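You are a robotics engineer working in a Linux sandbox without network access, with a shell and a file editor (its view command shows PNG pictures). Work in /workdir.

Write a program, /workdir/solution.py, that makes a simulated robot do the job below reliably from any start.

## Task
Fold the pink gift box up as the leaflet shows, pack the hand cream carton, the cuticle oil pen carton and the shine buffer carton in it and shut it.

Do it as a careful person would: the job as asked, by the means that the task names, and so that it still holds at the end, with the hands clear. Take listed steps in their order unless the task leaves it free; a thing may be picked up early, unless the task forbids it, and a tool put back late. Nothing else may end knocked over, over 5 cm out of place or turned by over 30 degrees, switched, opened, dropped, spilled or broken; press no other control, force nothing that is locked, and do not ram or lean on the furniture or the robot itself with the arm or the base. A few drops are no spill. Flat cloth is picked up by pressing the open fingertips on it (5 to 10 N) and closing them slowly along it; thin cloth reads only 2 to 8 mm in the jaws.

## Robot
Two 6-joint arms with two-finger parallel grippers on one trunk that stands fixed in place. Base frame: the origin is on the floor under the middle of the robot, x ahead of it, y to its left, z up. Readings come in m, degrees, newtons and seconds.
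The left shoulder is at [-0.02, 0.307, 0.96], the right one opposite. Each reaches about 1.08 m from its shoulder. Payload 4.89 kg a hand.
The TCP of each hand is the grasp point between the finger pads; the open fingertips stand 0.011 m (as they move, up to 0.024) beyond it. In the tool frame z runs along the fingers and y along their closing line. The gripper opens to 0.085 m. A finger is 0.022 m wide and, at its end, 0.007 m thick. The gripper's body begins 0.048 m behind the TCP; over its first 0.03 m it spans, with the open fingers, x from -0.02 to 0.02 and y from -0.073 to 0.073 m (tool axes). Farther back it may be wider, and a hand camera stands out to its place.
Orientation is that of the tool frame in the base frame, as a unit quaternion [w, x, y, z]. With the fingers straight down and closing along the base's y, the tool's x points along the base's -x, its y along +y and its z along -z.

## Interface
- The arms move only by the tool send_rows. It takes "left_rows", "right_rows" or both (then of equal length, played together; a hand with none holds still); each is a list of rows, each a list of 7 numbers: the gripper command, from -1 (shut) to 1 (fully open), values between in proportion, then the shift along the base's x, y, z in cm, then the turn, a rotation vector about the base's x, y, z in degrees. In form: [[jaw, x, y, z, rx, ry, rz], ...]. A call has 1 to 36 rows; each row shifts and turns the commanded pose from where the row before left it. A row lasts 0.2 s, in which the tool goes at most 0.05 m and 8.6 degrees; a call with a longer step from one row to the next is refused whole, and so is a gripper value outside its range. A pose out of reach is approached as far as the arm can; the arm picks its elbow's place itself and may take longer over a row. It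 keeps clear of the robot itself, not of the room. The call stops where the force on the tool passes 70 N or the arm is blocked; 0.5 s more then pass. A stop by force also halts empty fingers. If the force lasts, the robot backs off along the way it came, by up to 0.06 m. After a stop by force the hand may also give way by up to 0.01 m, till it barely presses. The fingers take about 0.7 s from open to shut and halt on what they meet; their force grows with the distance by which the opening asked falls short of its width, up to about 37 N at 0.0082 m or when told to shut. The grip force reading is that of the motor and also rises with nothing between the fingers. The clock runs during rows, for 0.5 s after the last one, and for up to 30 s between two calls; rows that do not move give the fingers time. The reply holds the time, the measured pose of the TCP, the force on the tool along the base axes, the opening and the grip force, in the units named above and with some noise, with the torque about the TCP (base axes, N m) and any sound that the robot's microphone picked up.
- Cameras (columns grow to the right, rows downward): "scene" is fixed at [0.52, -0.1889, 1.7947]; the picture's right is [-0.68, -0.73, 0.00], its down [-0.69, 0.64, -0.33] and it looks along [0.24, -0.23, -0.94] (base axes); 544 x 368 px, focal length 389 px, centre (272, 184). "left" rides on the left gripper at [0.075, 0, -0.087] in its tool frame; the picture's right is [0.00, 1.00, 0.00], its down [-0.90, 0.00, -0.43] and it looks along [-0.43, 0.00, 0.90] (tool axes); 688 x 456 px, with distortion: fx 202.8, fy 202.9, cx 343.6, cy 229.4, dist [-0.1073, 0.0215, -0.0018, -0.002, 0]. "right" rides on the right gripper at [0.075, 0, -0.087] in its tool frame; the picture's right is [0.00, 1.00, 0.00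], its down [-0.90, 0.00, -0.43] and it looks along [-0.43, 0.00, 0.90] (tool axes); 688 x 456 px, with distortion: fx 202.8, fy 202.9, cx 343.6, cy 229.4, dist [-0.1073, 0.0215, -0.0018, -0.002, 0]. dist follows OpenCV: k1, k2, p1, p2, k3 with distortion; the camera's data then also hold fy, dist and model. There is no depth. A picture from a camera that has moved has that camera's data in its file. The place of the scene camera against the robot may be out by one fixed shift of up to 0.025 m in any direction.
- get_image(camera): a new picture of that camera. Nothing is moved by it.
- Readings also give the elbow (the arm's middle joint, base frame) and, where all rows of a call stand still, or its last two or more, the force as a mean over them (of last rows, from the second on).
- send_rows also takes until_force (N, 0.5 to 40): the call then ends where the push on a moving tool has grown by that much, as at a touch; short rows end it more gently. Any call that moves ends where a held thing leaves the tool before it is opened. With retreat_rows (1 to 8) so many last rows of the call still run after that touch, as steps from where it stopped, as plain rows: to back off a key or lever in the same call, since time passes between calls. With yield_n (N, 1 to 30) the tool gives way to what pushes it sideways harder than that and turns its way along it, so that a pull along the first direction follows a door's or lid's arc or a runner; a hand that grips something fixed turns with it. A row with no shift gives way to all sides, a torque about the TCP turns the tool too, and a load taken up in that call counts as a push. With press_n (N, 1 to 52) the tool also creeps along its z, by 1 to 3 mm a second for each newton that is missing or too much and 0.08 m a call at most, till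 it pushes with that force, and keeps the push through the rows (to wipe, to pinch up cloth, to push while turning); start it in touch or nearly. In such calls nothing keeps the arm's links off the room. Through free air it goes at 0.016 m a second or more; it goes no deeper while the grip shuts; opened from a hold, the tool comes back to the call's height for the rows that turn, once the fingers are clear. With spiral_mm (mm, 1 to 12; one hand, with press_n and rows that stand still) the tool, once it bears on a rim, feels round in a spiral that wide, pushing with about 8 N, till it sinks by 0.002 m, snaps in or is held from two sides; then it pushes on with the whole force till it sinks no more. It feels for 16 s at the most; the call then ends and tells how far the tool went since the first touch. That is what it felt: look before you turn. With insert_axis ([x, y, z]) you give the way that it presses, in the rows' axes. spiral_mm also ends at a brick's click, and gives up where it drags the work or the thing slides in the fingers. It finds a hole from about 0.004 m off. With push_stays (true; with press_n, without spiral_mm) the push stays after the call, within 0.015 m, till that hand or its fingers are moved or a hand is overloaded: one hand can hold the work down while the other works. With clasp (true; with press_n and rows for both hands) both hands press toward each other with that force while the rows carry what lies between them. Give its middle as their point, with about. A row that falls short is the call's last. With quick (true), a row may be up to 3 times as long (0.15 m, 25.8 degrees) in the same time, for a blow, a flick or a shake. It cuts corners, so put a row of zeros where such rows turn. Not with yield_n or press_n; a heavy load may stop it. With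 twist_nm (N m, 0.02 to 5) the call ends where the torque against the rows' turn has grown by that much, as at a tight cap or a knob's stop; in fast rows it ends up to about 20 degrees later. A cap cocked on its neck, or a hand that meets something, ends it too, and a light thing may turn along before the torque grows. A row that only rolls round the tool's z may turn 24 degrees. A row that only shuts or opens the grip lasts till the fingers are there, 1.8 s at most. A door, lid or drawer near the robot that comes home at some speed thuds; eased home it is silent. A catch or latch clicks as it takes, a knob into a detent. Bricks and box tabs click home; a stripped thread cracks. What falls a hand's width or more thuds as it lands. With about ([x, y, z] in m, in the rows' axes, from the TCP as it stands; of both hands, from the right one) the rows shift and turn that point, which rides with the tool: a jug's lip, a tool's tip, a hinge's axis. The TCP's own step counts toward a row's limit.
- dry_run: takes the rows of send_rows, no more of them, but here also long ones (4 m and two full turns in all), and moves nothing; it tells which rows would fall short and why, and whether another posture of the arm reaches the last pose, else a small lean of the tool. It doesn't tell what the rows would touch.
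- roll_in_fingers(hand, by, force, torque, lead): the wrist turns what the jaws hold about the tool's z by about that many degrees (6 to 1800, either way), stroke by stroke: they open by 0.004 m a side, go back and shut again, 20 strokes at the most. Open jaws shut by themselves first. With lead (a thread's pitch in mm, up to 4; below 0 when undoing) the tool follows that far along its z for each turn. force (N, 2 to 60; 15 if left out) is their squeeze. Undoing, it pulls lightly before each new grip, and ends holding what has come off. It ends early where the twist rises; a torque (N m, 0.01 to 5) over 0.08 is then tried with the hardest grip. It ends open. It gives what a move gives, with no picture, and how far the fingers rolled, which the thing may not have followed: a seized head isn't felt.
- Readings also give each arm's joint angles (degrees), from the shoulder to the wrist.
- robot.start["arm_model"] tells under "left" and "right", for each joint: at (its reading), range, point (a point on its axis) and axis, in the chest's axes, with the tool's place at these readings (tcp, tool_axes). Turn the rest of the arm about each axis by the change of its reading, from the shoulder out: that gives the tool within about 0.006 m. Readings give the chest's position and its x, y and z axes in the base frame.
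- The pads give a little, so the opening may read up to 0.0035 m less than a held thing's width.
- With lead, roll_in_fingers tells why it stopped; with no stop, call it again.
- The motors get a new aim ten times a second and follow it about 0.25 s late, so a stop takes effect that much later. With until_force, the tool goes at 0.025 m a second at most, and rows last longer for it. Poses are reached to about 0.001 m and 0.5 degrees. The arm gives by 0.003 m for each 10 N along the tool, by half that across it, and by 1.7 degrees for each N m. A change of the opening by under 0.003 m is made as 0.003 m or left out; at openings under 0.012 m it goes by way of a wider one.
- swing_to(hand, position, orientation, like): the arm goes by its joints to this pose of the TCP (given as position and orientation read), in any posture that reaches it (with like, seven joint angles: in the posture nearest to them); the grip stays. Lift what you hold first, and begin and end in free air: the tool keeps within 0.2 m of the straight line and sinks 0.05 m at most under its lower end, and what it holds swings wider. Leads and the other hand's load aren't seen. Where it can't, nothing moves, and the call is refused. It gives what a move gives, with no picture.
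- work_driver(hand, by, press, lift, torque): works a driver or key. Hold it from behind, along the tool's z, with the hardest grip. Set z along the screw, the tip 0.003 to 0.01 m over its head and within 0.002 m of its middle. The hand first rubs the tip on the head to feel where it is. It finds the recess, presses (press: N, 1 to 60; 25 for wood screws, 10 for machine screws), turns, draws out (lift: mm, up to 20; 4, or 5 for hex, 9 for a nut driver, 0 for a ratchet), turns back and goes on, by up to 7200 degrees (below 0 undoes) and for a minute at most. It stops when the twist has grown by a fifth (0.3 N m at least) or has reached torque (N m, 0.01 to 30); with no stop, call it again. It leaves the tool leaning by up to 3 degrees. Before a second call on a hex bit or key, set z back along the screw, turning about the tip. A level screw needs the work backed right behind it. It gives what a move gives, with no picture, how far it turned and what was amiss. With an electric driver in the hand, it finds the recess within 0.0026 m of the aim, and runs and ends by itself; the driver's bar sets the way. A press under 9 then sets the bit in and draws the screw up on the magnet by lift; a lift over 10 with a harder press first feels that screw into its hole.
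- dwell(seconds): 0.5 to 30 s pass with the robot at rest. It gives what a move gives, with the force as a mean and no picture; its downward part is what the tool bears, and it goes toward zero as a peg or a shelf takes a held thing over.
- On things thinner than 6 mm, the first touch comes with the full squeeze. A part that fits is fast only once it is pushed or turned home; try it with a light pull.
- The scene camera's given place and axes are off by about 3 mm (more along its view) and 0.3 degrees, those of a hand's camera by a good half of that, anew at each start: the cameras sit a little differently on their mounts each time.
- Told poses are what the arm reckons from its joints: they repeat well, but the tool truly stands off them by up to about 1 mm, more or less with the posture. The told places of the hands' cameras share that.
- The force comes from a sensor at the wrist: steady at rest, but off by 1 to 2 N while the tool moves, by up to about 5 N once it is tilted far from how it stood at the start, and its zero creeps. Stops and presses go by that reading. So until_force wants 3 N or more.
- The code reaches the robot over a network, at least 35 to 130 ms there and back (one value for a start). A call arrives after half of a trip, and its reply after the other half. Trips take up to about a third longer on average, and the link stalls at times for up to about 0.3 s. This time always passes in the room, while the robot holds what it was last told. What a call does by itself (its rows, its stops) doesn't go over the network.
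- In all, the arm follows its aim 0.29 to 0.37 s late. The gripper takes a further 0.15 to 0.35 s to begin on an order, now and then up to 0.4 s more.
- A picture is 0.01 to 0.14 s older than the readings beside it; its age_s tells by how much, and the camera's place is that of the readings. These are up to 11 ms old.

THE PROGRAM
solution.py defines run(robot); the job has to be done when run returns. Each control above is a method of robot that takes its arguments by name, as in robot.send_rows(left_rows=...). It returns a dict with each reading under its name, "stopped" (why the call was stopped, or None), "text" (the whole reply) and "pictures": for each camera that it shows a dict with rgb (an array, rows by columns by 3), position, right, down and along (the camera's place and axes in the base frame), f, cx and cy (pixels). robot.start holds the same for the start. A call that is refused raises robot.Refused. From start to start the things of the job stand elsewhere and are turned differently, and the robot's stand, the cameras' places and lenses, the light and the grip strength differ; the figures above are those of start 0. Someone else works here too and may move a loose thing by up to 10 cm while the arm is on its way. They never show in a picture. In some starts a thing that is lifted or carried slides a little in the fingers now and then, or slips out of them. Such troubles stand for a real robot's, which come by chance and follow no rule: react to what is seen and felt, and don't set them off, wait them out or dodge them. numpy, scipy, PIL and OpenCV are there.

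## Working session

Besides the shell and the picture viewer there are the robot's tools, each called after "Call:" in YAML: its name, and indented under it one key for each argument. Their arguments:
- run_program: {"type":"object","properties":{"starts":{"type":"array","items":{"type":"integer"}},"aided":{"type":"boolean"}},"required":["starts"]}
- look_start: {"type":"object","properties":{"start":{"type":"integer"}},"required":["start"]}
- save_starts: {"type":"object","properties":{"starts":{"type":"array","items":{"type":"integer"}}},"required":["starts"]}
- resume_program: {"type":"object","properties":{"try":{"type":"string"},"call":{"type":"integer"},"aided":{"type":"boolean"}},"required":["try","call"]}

Start 0 reads:
t: 0.0
left_position: [0.4733, -0.0349, 1.1016]
left_orientation: [0.0, 0.0, 1.0, 0.0]
left_force: [0.0, 0.0, 0.0]
left_moment: [0.0, 0.0, 0.0]
left_finger_gap: 0.085
left_grasp_force: 0.0
left_joint angles: [35.2, 14.8, 0.0, 79.2, 94.0, 90.0, 35.2]
left_elbow: [0.145, 0.3519, 1.3708]
right_position: [0.374, -0.5434, 1.0831]
right_orientation: [0.002, 0.003, 1.0, -0.001]
right_force: [0.0, 0.0, 0.0]
right_moment: [0.0, 0.0, 0.0]
right_finger_gap: 0.085
right_grasp_force: 0.0
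right_joint angles: [-44.9, -25.5, 0.0, 118.2, 92.9, 89.9, -44.6]
right_elbow: [-0.0652, -0.2861, 1.344]
chest position: [-0.0, -0.0, 0.96]
chest axes: [[1.0, 0.0, 0.0], [0.0, 1.0, 0.0], [0.0, 0.0, 1.0]]
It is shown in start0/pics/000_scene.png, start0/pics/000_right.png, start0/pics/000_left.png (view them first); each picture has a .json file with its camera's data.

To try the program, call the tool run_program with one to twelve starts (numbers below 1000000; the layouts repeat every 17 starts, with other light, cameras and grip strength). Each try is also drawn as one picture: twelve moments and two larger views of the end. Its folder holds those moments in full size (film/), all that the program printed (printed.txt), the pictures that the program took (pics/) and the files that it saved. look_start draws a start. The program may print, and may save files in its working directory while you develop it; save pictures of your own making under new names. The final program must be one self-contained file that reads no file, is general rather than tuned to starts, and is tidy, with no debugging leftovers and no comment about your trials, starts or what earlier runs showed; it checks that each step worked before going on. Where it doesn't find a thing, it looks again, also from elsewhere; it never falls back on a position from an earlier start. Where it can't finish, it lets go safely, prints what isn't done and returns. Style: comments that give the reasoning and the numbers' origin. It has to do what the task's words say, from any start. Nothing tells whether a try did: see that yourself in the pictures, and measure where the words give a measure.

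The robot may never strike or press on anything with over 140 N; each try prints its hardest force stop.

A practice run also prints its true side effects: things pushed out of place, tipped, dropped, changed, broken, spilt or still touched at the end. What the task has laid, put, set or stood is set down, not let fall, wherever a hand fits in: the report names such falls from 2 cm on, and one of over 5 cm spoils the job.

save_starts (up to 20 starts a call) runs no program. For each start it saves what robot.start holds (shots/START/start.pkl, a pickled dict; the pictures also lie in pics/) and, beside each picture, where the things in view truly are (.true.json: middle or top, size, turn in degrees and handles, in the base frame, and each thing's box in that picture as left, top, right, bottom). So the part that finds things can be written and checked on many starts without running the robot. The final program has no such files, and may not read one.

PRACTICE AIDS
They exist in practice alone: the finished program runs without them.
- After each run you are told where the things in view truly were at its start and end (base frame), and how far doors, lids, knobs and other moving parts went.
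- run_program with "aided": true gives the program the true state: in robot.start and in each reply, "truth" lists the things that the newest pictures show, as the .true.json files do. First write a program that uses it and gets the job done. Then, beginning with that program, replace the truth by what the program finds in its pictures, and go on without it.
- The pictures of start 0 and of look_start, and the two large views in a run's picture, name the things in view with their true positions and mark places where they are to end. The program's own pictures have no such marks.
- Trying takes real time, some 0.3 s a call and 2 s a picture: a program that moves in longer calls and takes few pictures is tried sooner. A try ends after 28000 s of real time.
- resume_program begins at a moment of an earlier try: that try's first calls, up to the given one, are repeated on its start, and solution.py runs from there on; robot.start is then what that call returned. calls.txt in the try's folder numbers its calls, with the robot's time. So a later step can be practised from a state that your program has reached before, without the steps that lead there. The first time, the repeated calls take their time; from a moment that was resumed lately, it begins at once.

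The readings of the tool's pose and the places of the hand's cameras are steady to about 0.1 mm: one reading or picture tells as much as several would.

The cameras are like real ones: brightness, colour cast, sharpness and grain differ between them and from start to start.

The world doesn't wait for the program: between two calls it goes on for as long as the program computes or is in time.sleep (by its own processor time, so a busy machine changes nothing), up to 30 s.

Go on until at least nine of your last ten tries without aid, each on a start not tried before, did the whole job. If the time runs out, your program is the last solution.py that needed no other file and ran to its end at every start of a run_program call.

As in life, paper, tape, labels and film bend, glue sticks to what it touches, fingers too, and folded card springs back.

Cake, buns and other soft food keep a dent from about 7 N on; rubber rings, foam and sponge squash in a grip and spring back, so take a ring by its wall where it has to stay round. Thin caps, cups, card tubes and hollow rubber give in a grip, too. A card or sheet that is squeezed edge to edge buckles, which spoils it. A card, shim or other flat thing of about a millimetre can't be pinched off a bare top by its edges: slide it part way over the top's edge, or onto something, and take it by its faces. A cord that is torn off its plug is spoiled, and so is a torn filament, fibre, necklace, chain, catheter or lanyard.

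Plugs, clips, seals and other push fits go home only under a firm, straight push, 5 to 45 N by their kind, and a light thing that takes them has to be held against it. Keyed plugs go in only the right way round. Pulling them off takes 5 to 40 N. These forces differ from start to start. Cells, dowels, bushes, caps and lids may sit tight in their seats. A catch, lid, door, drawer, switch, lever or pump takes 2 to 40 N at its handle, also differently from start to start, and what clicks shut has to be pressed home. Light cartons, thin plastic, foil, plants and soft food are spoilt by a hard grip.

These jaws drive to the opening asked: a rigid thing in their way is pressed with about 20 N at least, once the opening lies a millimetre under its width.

```bash
cd /workdir; ls -laR . | head -50; for f in start0/pics/*.json; do echo $f; cat $f; echo; done; nproc; free -g; python3 -V
```

```text
.:
total 16
drwxr-xr-x  4 agent agent 4096 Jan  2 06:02 .
drwxr-xr-x 22 root  root  4096 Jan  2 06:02 ..
drwxr-xr-x  2 agent agent 4096 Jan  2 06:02 pics
drwxr-xr-x  3 agent agent 4096 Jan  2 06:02 start0

./pics:
total 8
drwxr-xr-x 2 agent agent 4096 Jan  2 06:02 .
drwxr-xr-x 4 agent agent 4096 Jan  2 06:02 ..

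./start0:
total 12
drwxr-xr-x 3 agent agent 4096 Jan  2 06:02 .
drwxr-xr-x 4 agent agent 4096 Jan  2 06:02 ..
drwxr-xr-x 2 agent agent 4096 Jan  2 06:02 pics

./start0/pics:
total 1232
drwxr-xr-x 2 agent agent   4096 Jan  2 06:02 .
drwxr-xr-x 3 agent agent   4096 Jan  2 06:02 ..
-rw-r--r-- 1 agent agent    277 Jan  1  1970 000_left.json
-rw-r--r-- 1 agent agent 453483 Jan  1  1970 000_left.png
-rw-r--r-- 1 agent agent    276 Jan  1  1970 000_right.json
-rw-r--r-- 1 agent agent 442686 Jan  1  1970 000_right.png
-rw-r--r-- 1 agent agent    197 Jan  1  1970 000_scene.json
-rw-r--r-- 1 agent agent 338819 Jan  1  1970 000_scene.png
start0/pics/000_left.json
{"position": [0.3973, -0.0343, 1.1897], "right": [-0.0008, 1.0, -0.0007], "down": [0.9025, 0.0011, 0.4306], "along": [0.4306, -0.0002, -0.9025], "f": 202.8, "cx": 343.6, "cy": 229.4, "fy": 202.9, "dist": [-0.1073, 0.0215, -0.0018, -0.002, 0], "model": "radial", "age_s": 0.079}
start0/pics/000_right.json
{"position": [0.2991, -0.5423, 1.1705], "right": [0.0057, 1.0, -0.0017], "down": [0.9011, -0.0044, 0.4335], "along": [0.4335, -0.004, -0.9011], "f": 202.8, "cx": 343.6, "cy": 229.4, "fy": 202.9, "dist": [-0.1073, 0.0215, -0.0018, -0.002, 0], "model": "radial", "age_s": 0.095}
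start0/pics/000_scene.json
{"position": [0.52, -0.1889, 1.7947], "right": [-0.6825, -0.7308, 0.0], "down": [-0.6895, 0.644, -0.3314], "along": [0.2422, -0.2262, -0.9435], "f": 389.1, "cx": 272.0, "cy": 184.0, "age_s": 0.091}
2
               total        used        free      shared  buff/cache   available
Mem:               3           0           3           0           0           3
Swap:              0           0           0
Python 3.13.15
```

View /workdir/start0/pics/000_scene.png

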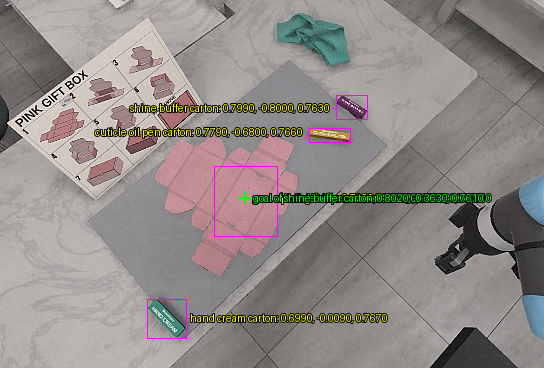

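View /workdir/start0/pics/000_right.png

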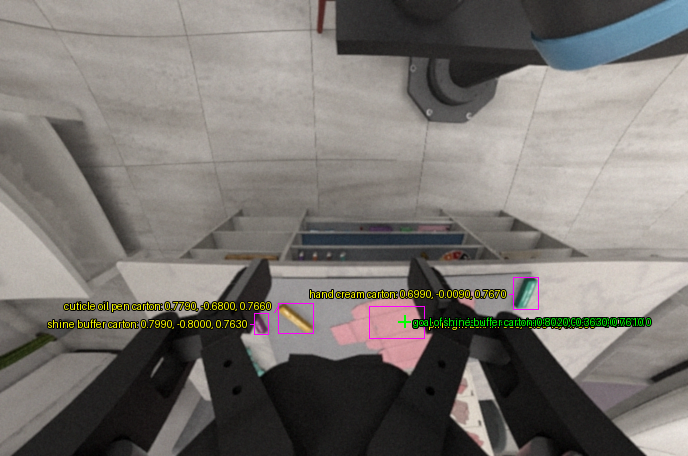

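View /workdir/start0/pics/000_left.png

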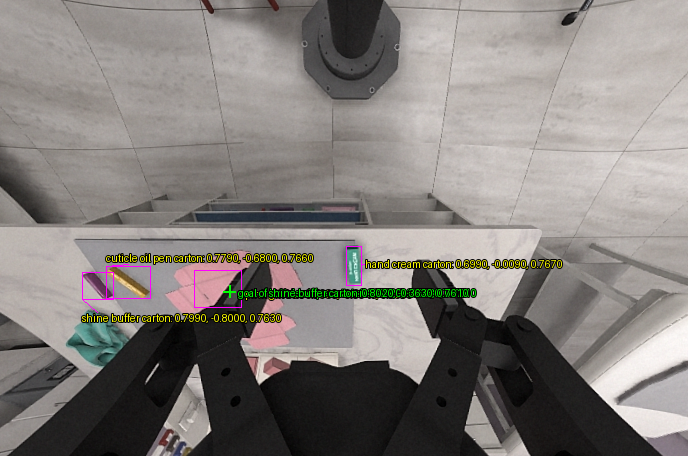

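Call:
save_starts:
  starts: [0,1,2,3,4,5,6,7,8,9,10,11,12,13,14,15,16]

```text
shots/0: start.pkl, pics/000_scene.true.json, pics/000_right.true.json, pics/000_left.true.json
shots/1: start.pkl, pics/000_scene.true.json, pics/000_right.true.json, pics/000_left.true.json
shots/2: start.pkl, pics/000_scene.true.json, pics/000_right.true.json, pics/000_left.true.json
shots/3: start.pkl, pics/000_scene.true.json, pics/000_right.true.json, pics/000_left.true.json
shots/4: start.pkl, pics/000_scene.true.json, pics/000_right.true.json, pics/000_left.true.json
shots/5: start.pkl, pics/000_scene.true.json, pics/000_right.true.json, pics/000_left.true.json
shots/6: start.pkl, pics/000_scene.true.json, pics/000_right.true.json, pics/000_left.true.json
shots/7: start.pkl, pics/000_scene.true.json, pics/000_right.true.json, pics/000_left.true.json
shots/8: start.pkl, pics/000_scene.true.json, pics/000_right.true.json, pics/000_left.true.json
shots/9: start.pkl, pics/000_scene.true.json, pics/000_right.true.json, pics/000_left.true.json
shots/10: start.pkl, pics/000_scene.true.json, pics/000_right.true.json, pics/000_left.true.json
shots/11: start.pkl, pics/000_scene.true.json, pics/000_right.true.json, pics/000_left.true.json
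shots/12: start.pkl, pics/000_scene.true.json, pics/000_right.true.json, pics/000_left.true.json
shots/13: start.pkl, pics/000_scene.true.json, pics/000_right.true.json, pics/000_left.true.json
shots/14: start.pkl, pics/000_scene.true.json, pics/000_right.true.json, pics/000_left.true.json
shots/15: start.pkl, pics/000_scene.true.json, pics/000_right.true.json, pics/000_left.true.json
shots/16: start.pkl, pics/000_scene.true.json, pics/000_right.true.json, pics/000_left.true.json
```

```bash
cd /workdir; ls shots/0 shots/0/pics; cat shots/0/pics/000_scene.true.json; echo; python3 -c "
import pickle
d=pickle.load(open('shots/0/start.pkl','rb'))
for k,v in d.items():
    if k=='pictures':
        for c,p in v.items(): print(c,{a:(b.shape if a=='rgb' else b) for a,b in p.items()})
    else: print(k,':',v)
"
```

```text
shots/0:
pics
start.pkl

shots/0/pics:
000_left.json
000_left.png
000_left.true.json
000_right.json
000_right.png
000_right.true.json
000_scene.json
000_scene.png
000_scene.true.json
{"time_s": 0.0, "things": [{"name": "pink gift box", "centre": [0.798, -0.364, 0.759], "size": [0.176, 0.103, 0.003], "yaw": -71.0, "tilt": 0, "foot_top_z": [0.758, 0.761], "box": [214, 166, 277, 236]}, {"name": "hand cream carton", "centre": [0.699, -0.009, 0.767], "size": [0.105, 0.03, 0.018], "yaw": -174.0, "tilt": 0, "foot_top_z": [0.758, 0.776], "box": [147, 299, 186, 338]}, {"name": "pink gift box inside", "top": [0.802, -0.363, 0.761], "size": [0.132, 0.076], "yaw": -71.0}, {"name": "cuticle oil pen carton", "centre": [0.779, -0.68, 0.766], "size": [0.12, 0.022, 0.017], "yaw": -142.0, "tilt": 0, "foot_top_z": [0.758, 0.775], "box": [309, 128, 350, 142]}, {"name": "shine buffer carton", "centre": [0.799, -0.8, 0.763], "size": [0.092, 0.028, 0.017], "yaw": -168.0, "tilt":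 13, "foot_top_z": [0.75, 0.777], "box": [336, 95, 367, 119]}]}
stopped : None
text : t: 0.0
left_position: [0.4733, -0.0349, 1.1016]
left_orientation: [0.0, 0.0, 1.0, 0.0]
left_force: [0.0, 0.0, 0.0]
left_moment: [0.0, 0.0, 0.0]
left_finger_gap: 0.085
left_grasp_force: 0.0
left_joint angles: [35.2, 14.8, 0.0, 79.2, 94.0, 90.0, 35.2]
left_elbow: [0.145, 0.3519, 1.3708]
right_position: [0.374, -0.5434, 1.0831]
right_orientation: [0.002, 0.003, 1.0, -0.001]
right_force: [0.0, 0.0, 0.0]
right_moment: [0.0, 0.0, 0.0]
right_finger_gap: 0.085
right_grasp_force: 0.0
right_joint angles: [-44.9, -25.5, 0.0, 118.2, 92.9, 89.9, -44.6]
right_elbow: [-0.0652, -0.2861, 1.344]
chest position: [-0.0, -0.0, 0.96]
chest axes: [[1.0, 0.0, 0.0], [0.0, 1.0, 0.0], [0.0, 0.0, 1.0]]
t : 0.0
left_position : [0.4733, -0.0349, 1.1016]
left_orientation : [0.0, 0.0, 1.0, 0.0]
left_force : [0.0, 0.0, 0.0]
left_moment : [0.0, 0.0, 0.0]
left_finger_gap : 0.085
left_grasp_force : 0.0
left_joint angles : [35.2, 14.8, 0.0, 79.2, 94.0, 90.0, 35.2]
left_elbow : [0.145, 0.3519, 1.3708]
right_position : [0.374, -0.5434, 1.0831]
right_orientation : [0.002, 0.003, 1.0, -0.001]
right_force : [0.0, 0.0, 0.0]
right_moment : [0.0, 0.0, 0.0]
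right_finger_gap : 0.085
right_grasp_force : 0.0
right_joint angles : [-44.9, -25.5, 0.0, 118.2, 92.9, 89.9, -44.6]
right_elbow : [-0.0652, -0.2861, 1.344]
chest position : [-0.0, -0.0, 0.96]
chest axes : [[1.0, 0.0, 0.0], [0.0, 1.0, 0.0], [0.0, 0.0, 1.0]]
scene {'position': array([ 0.52  , -0.1889,  1.7947]), 'right': array([-0.6825, -0.7308,  0.    ]), 'down': array([-0.6895,  0.644 , -0.3314]), 'along': array([ 0.2422, -0.2262, -0.9435]), 'f': 389.1, 'cx': 272.0, 'cy': 184.0, 'age_s': 0.091, 'rgb': (368, 544, 3)}
right {'position': array([ 0.2991, -0.5423,  1.1705]), 'right': array([ 0.0057,  1.    , -0.0017]), 'down': array([ 0.9011, -0.0044,  0.4335]), 'along': array([ 0.4335, -0.004 , -0.9011]), 'f': 202.8, 'cx': 343.6, 'cy': 229.4, 'fy': 202.9, 'dist': array([-0.1073,  0.0215, -0.0018, -0.002 ,  0.    ]), 'model': 'radial', 'age_s': 0.095, 'rgb': (456, 688, 3)}
left {'position': array([ 0.3973, -0.0343,  1.1897]), 'right': array([-8.e-04,  1.e+00, -7.e-04]), 'down': array([0.9025, 0.0011, 0.4306]), 'along': array([ 4.306e-01, -2.000e-04, -9.025e-01]), 'f': 202.8, 'cx': 343.6, 'cy': 229.4, 'fy': 202.9, 'dist': array([-0.1073,  0.0215, -0.0018, -0.002 ,  0.    ]), 'model': 'radial', 'age_s': 0.079, 'rgb': (456, 688, 3)}
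arm_model : {'left': {'at': [35.17, 14.82, 0.0, 79.15, 93.97, 90.0, 35.18], 'range': [[-170.0, 170.0], [-95.0, 112.0], [0.0, 0.0], [2.0, 164.0], [-66.0, 273.0], [-170.0, 170.0], [-175.0, 175.0]], 'point': [[0.06, 0.42, 0.0], [-0.0195, 0.3072, 0.0], [-0.0195, 0.3072, 0.0], [0.1449, 0.3516, 0.4109], [0.4645, 0.1264, 0.3837], [0.3914, 0.0226, 0.3837], [0.4731, -0.035, 0.2837]], 'axis': [[0.0, 0.0, -1.0], [0.576, 0.8174, 0.0], [0.0, 0.0, 0.0], [0.576, 0.8174, 0.0], [-0.576, -0.8174, 0.0], [0.8174, -0.576, -0.0001], [0.0001, -0.0001, 1.0]], 'slides': [False, False, False, False, False, False, False], 'tcp': [0.4731, -0.035, 0.1416], 'tool_axes': [[-1.0, -0.0002, 0.0001], [-0.0002, 1.0, 0.0001], [-0.0001, 0.0001, -1.0]]}, 'right': {'at': [-44.93, -25.48, 0.0, 118.23, 92.92, 89.91, -44.57], 'range': [[-170.0, 170.0], [-95.0, 112.0], [0.0, 0.0], [2.0, 164.0], [-66.0, 273.0], [-170.0, 170.0], [-175.0, 175.0]], 'point': [[0.06, -0.42, 0.0], [0.1575, -0.3223, 0.0], [0.1575, -0.3223, 0.0], [-0.0645, -0.2859, 0.3837], [0.2127, -0.5624, 0.3649], [0.3024, -0.4725, 0.3649], [0.3735, -0.5432, 0.2652]], 'axis': [[0.0, 0.0, 1.0], [0.7062, 0.708, 0.0], [0.0, 0.0, 0.0], [0.7062, 0.708, 0.0], [-0.7062, -0.708, 0.0], [-0.708, 0.7062, -0.0031], [0.0033, -0.001, -1.0]], 'slides': [False, False, False, False, False, False, False], 'tcp': [0.374, -0.5434, 0.1232], 'tool_axes': [[-1.0, 0.0062, -0.0033], [0.0062, 1.0, -0.001], [0.0033, -0.001, -1.0]]}}
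```

```bash
cd /workdir; python3 -c "
import pickle, numpy as np, cv2
ims=[]
for s in range(17):
    d=pickle.load(open(f'shots/{s}/start.pkl','rb'))
    im=d['pictures']['scene']['rgb'][:,:,::-1].copy()
    cv2.putText(im,str(s),(5,25),0,0.9,(0,0,255),2)
    ims.append(cv2.resize(im,(544,368)))
    print(s,d['pictures']['scene']['rgb'].shape,d['pictures']['left']['rgb'].shape)
ims.append(ims[0]*0)
for k in range(2):
    g=np.vstack([np.hstack(ims[k*9+i*3:k*9+i*3+3]) for i in range(3)])
    cv2.imwrite(f'/tmp/sheet{k}.png',g)
"
```

```text
0 (368, 544, 3) (456, 688, 3)
1 (368, 544, 3) (456, 688, 3)
2 (368, 544, 3) (456, 688, 3)
3 (368, 544, 3) (456, 688, 3)
4 (368, 544, 3) (456, 688, 3)
5 (368, 544, 3) (456, 688, 3)
6 (368, 544, 3) (456, 688, 3)
7 (368, 544, 3) (456, 688, 3)
8 (368, 544, 3) (456, 688, 3)
9 (368, 544, 3) (456, 688, 3)
10 (368, 544, 3) (456, 688, 3)
11 (368, 544, 3) (456, 688, 3)
12 (368, 544, 3) (456, 688, 3)
13 (368, 544, 3) (456, 688, 3)
14 (368, 544, 3) (456, 688, 3)
15 (368, 544, 3) (456, 688, 3)
16 (368, 544, 3) (456, 688, 3)
```

View /tmp/sheet0.png

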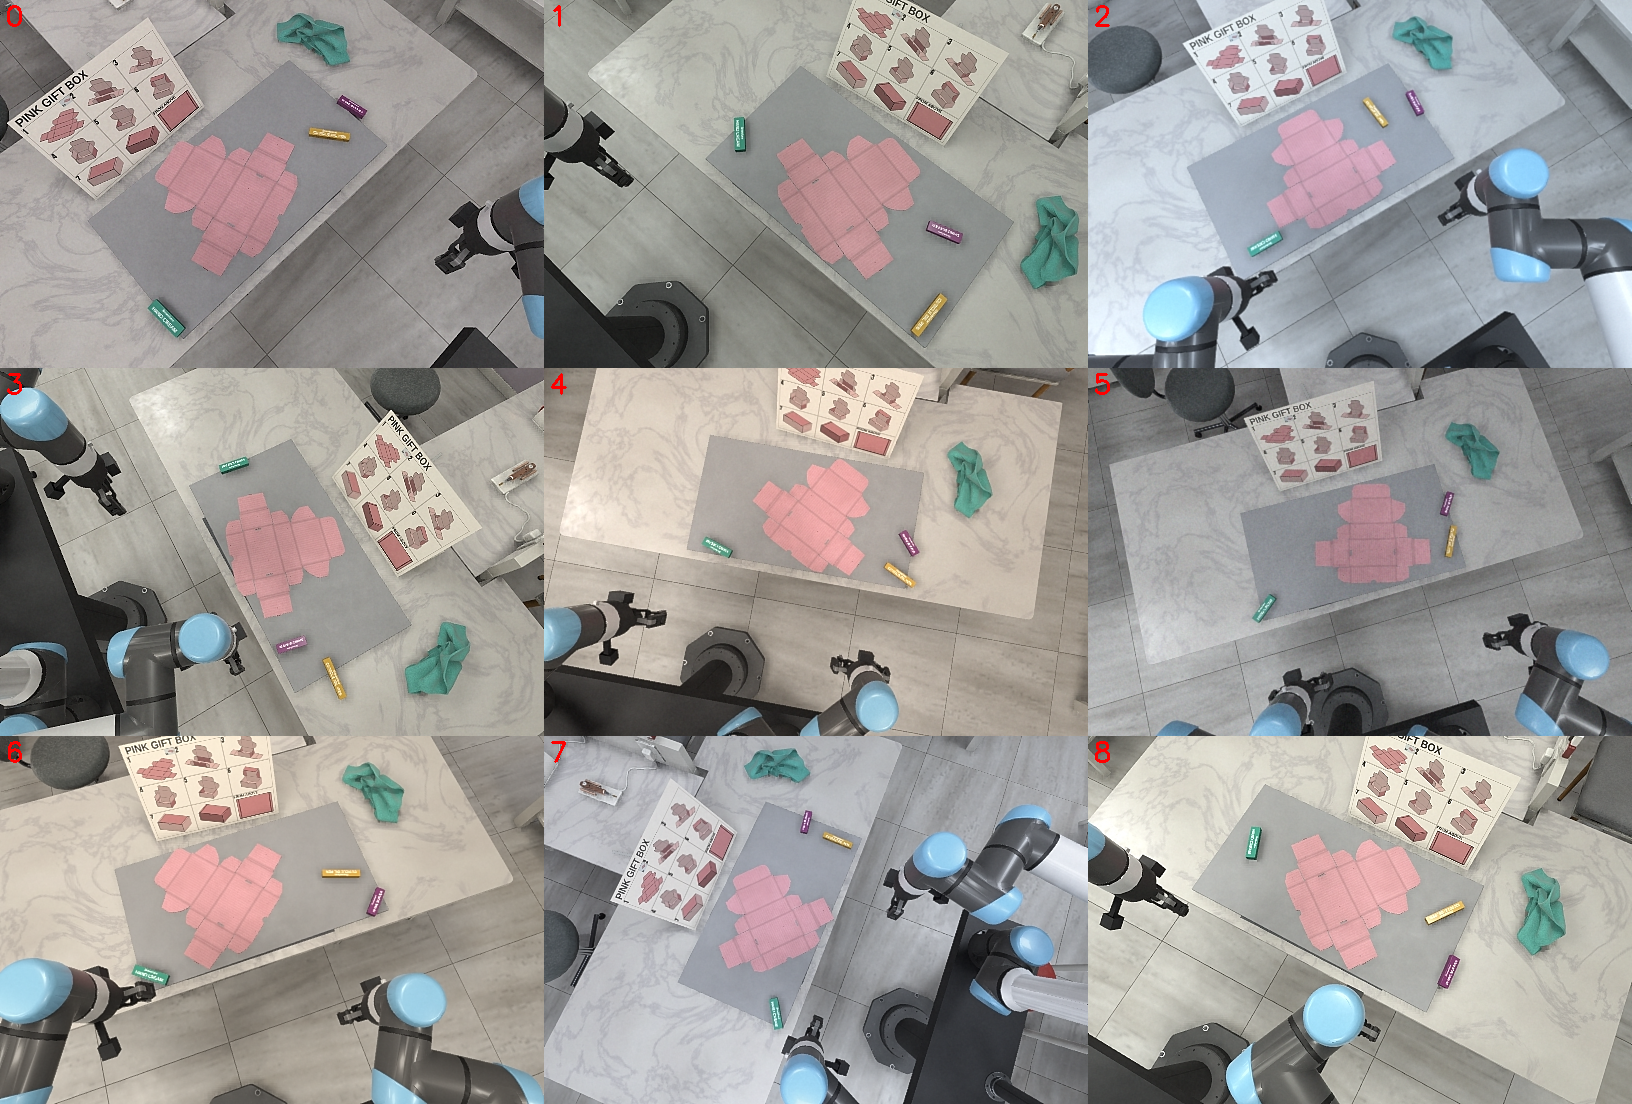

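View /tmp/sheet1.png

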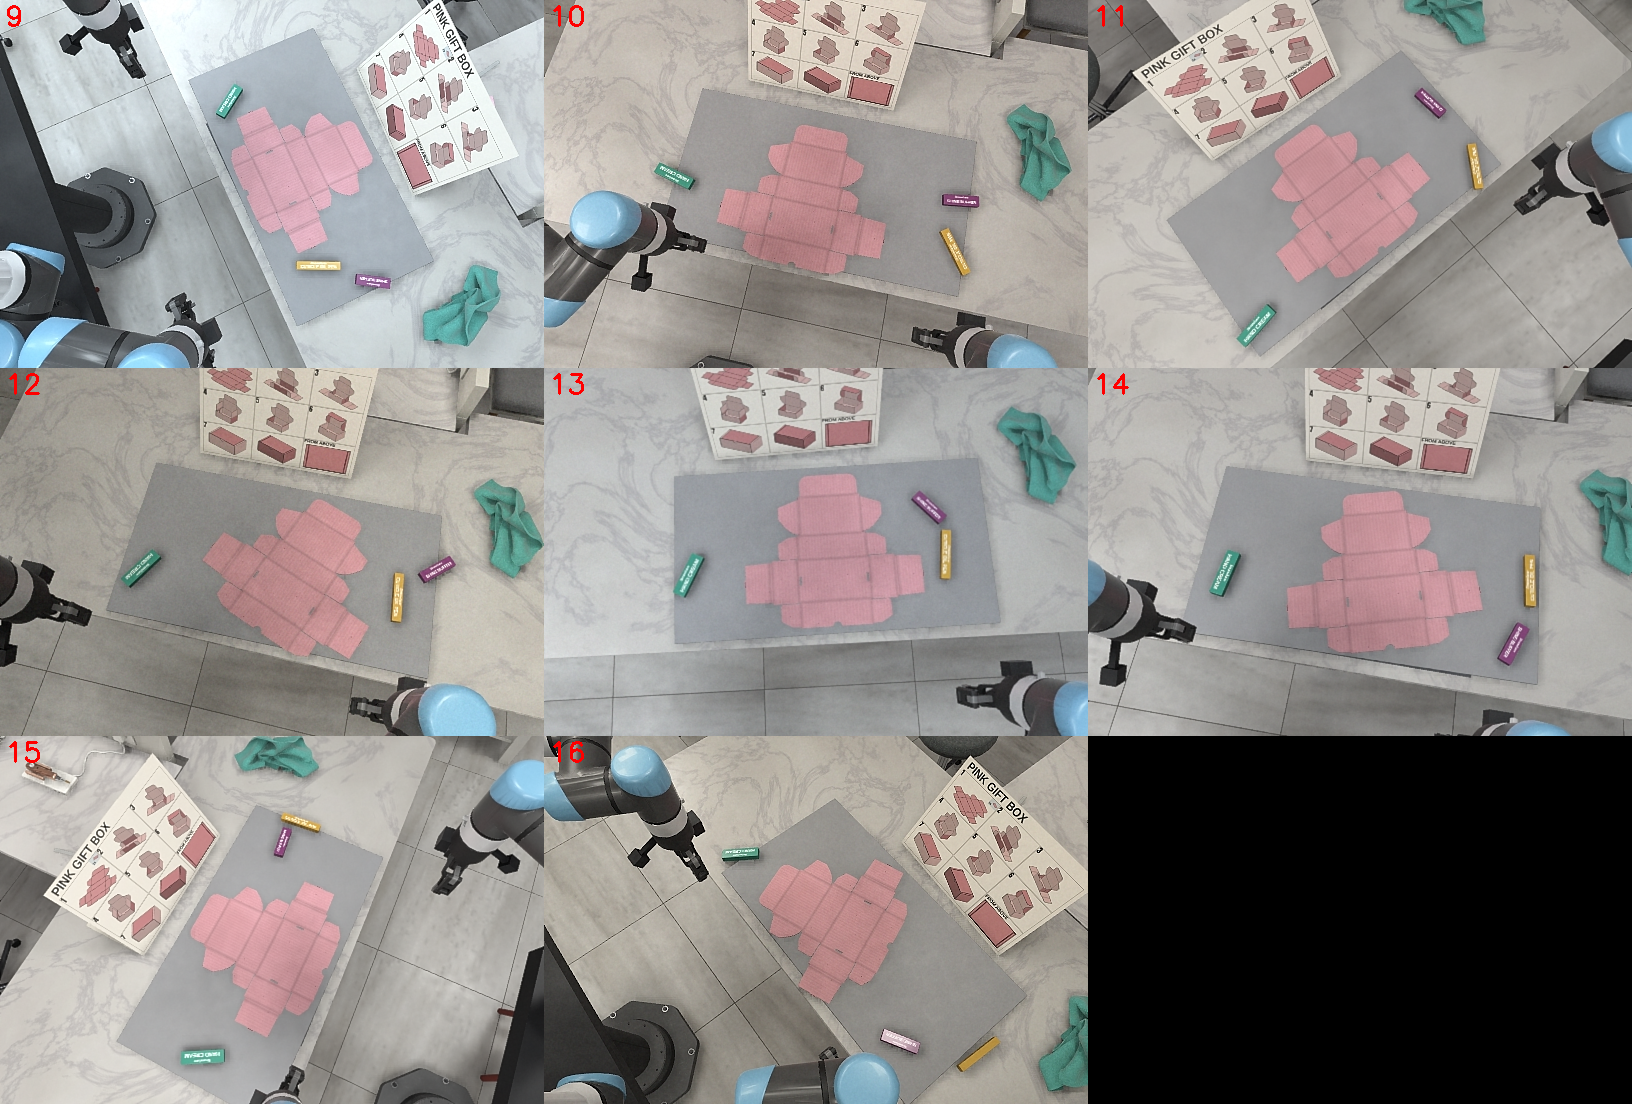

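```bash
cd /workdir; python3 -c "
import pickle, json
for s in range(17):
    d=pickle.load(open(f'shots/{s}/start.pkl','rb'))
    T={}
    for c in ['left','right','scene']:
        for t in json.load(open(f'shots/{s}/pics/000_{c}.true.json'))['things']: T[t['name']]=t
    print('==',s,d['left_position'],d['right_position'],d['chest position'],d['pictures']['scene']['position'])
    for n in sorted(T):
        t=T[n]
        print('   ',n[:22].ljust(22),t.get('centre',t.get('top')),t['size'],t['yaw'],t.get('tilt'))
"
```

```text
== 0 [0.4733, -0.0349, 1.1016] [0.374, -0.5434, 1.0831] [-0.0, -0.0, 0.96] [ 0.52   -0.1889  1.7947]
    cuticle oil pen carton [0.779, -0.68, 0.766] [0.12, 0.022, 0.017] -142.0 0
    hand cream carton      [0.699, -0.009, 0.767] [0.105, 0.03, 0.018] -174.0 0
    pink gift box          [0.798, -0.364, 0.759] [0.176, 0.103, 0.003] -71.0 0
    pink gift box inside   [0.802, -0.363, 0.761] [0.132, 0.076] -71.0 None
    shine buffer carton    [0.799, -0.8, 0.763] [0.092, 0.028, 0.017] -168.0 13
== 1 [0.4738, -0.0041, 1.1018] [0.3688, -0.5221, 1.0498] [-0.0, 0.0, 0.96] [ 0.5142 -0.4837  1.7623]
    cuticle oil pen carton [0.694, -0.696, 0.766] [0.12, 0.022, 0.017] 177.0 0
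    hand cream carton      [0.758, 0.014, 0.767] [0.105, 0.03, 0.018] -135.0 0
    pink gift box          [0.765, -0.328, 0.759] [0.176, 0.103, 0.003] -106.0 0
    pink gift box inside   [0.769, -0.329, 0.761] [0.132, 0.076] -106.0 NoneTraceback (most recent call last):
  File "<string>", line 11, in <module>
    print('   ',n[:22].ljust(22),t.get('centre',t.get('top')),t['size'],t['yaw'],t.get('tilt'))
                                                              ~^^^^^^^^
KeyError: 'size'
```

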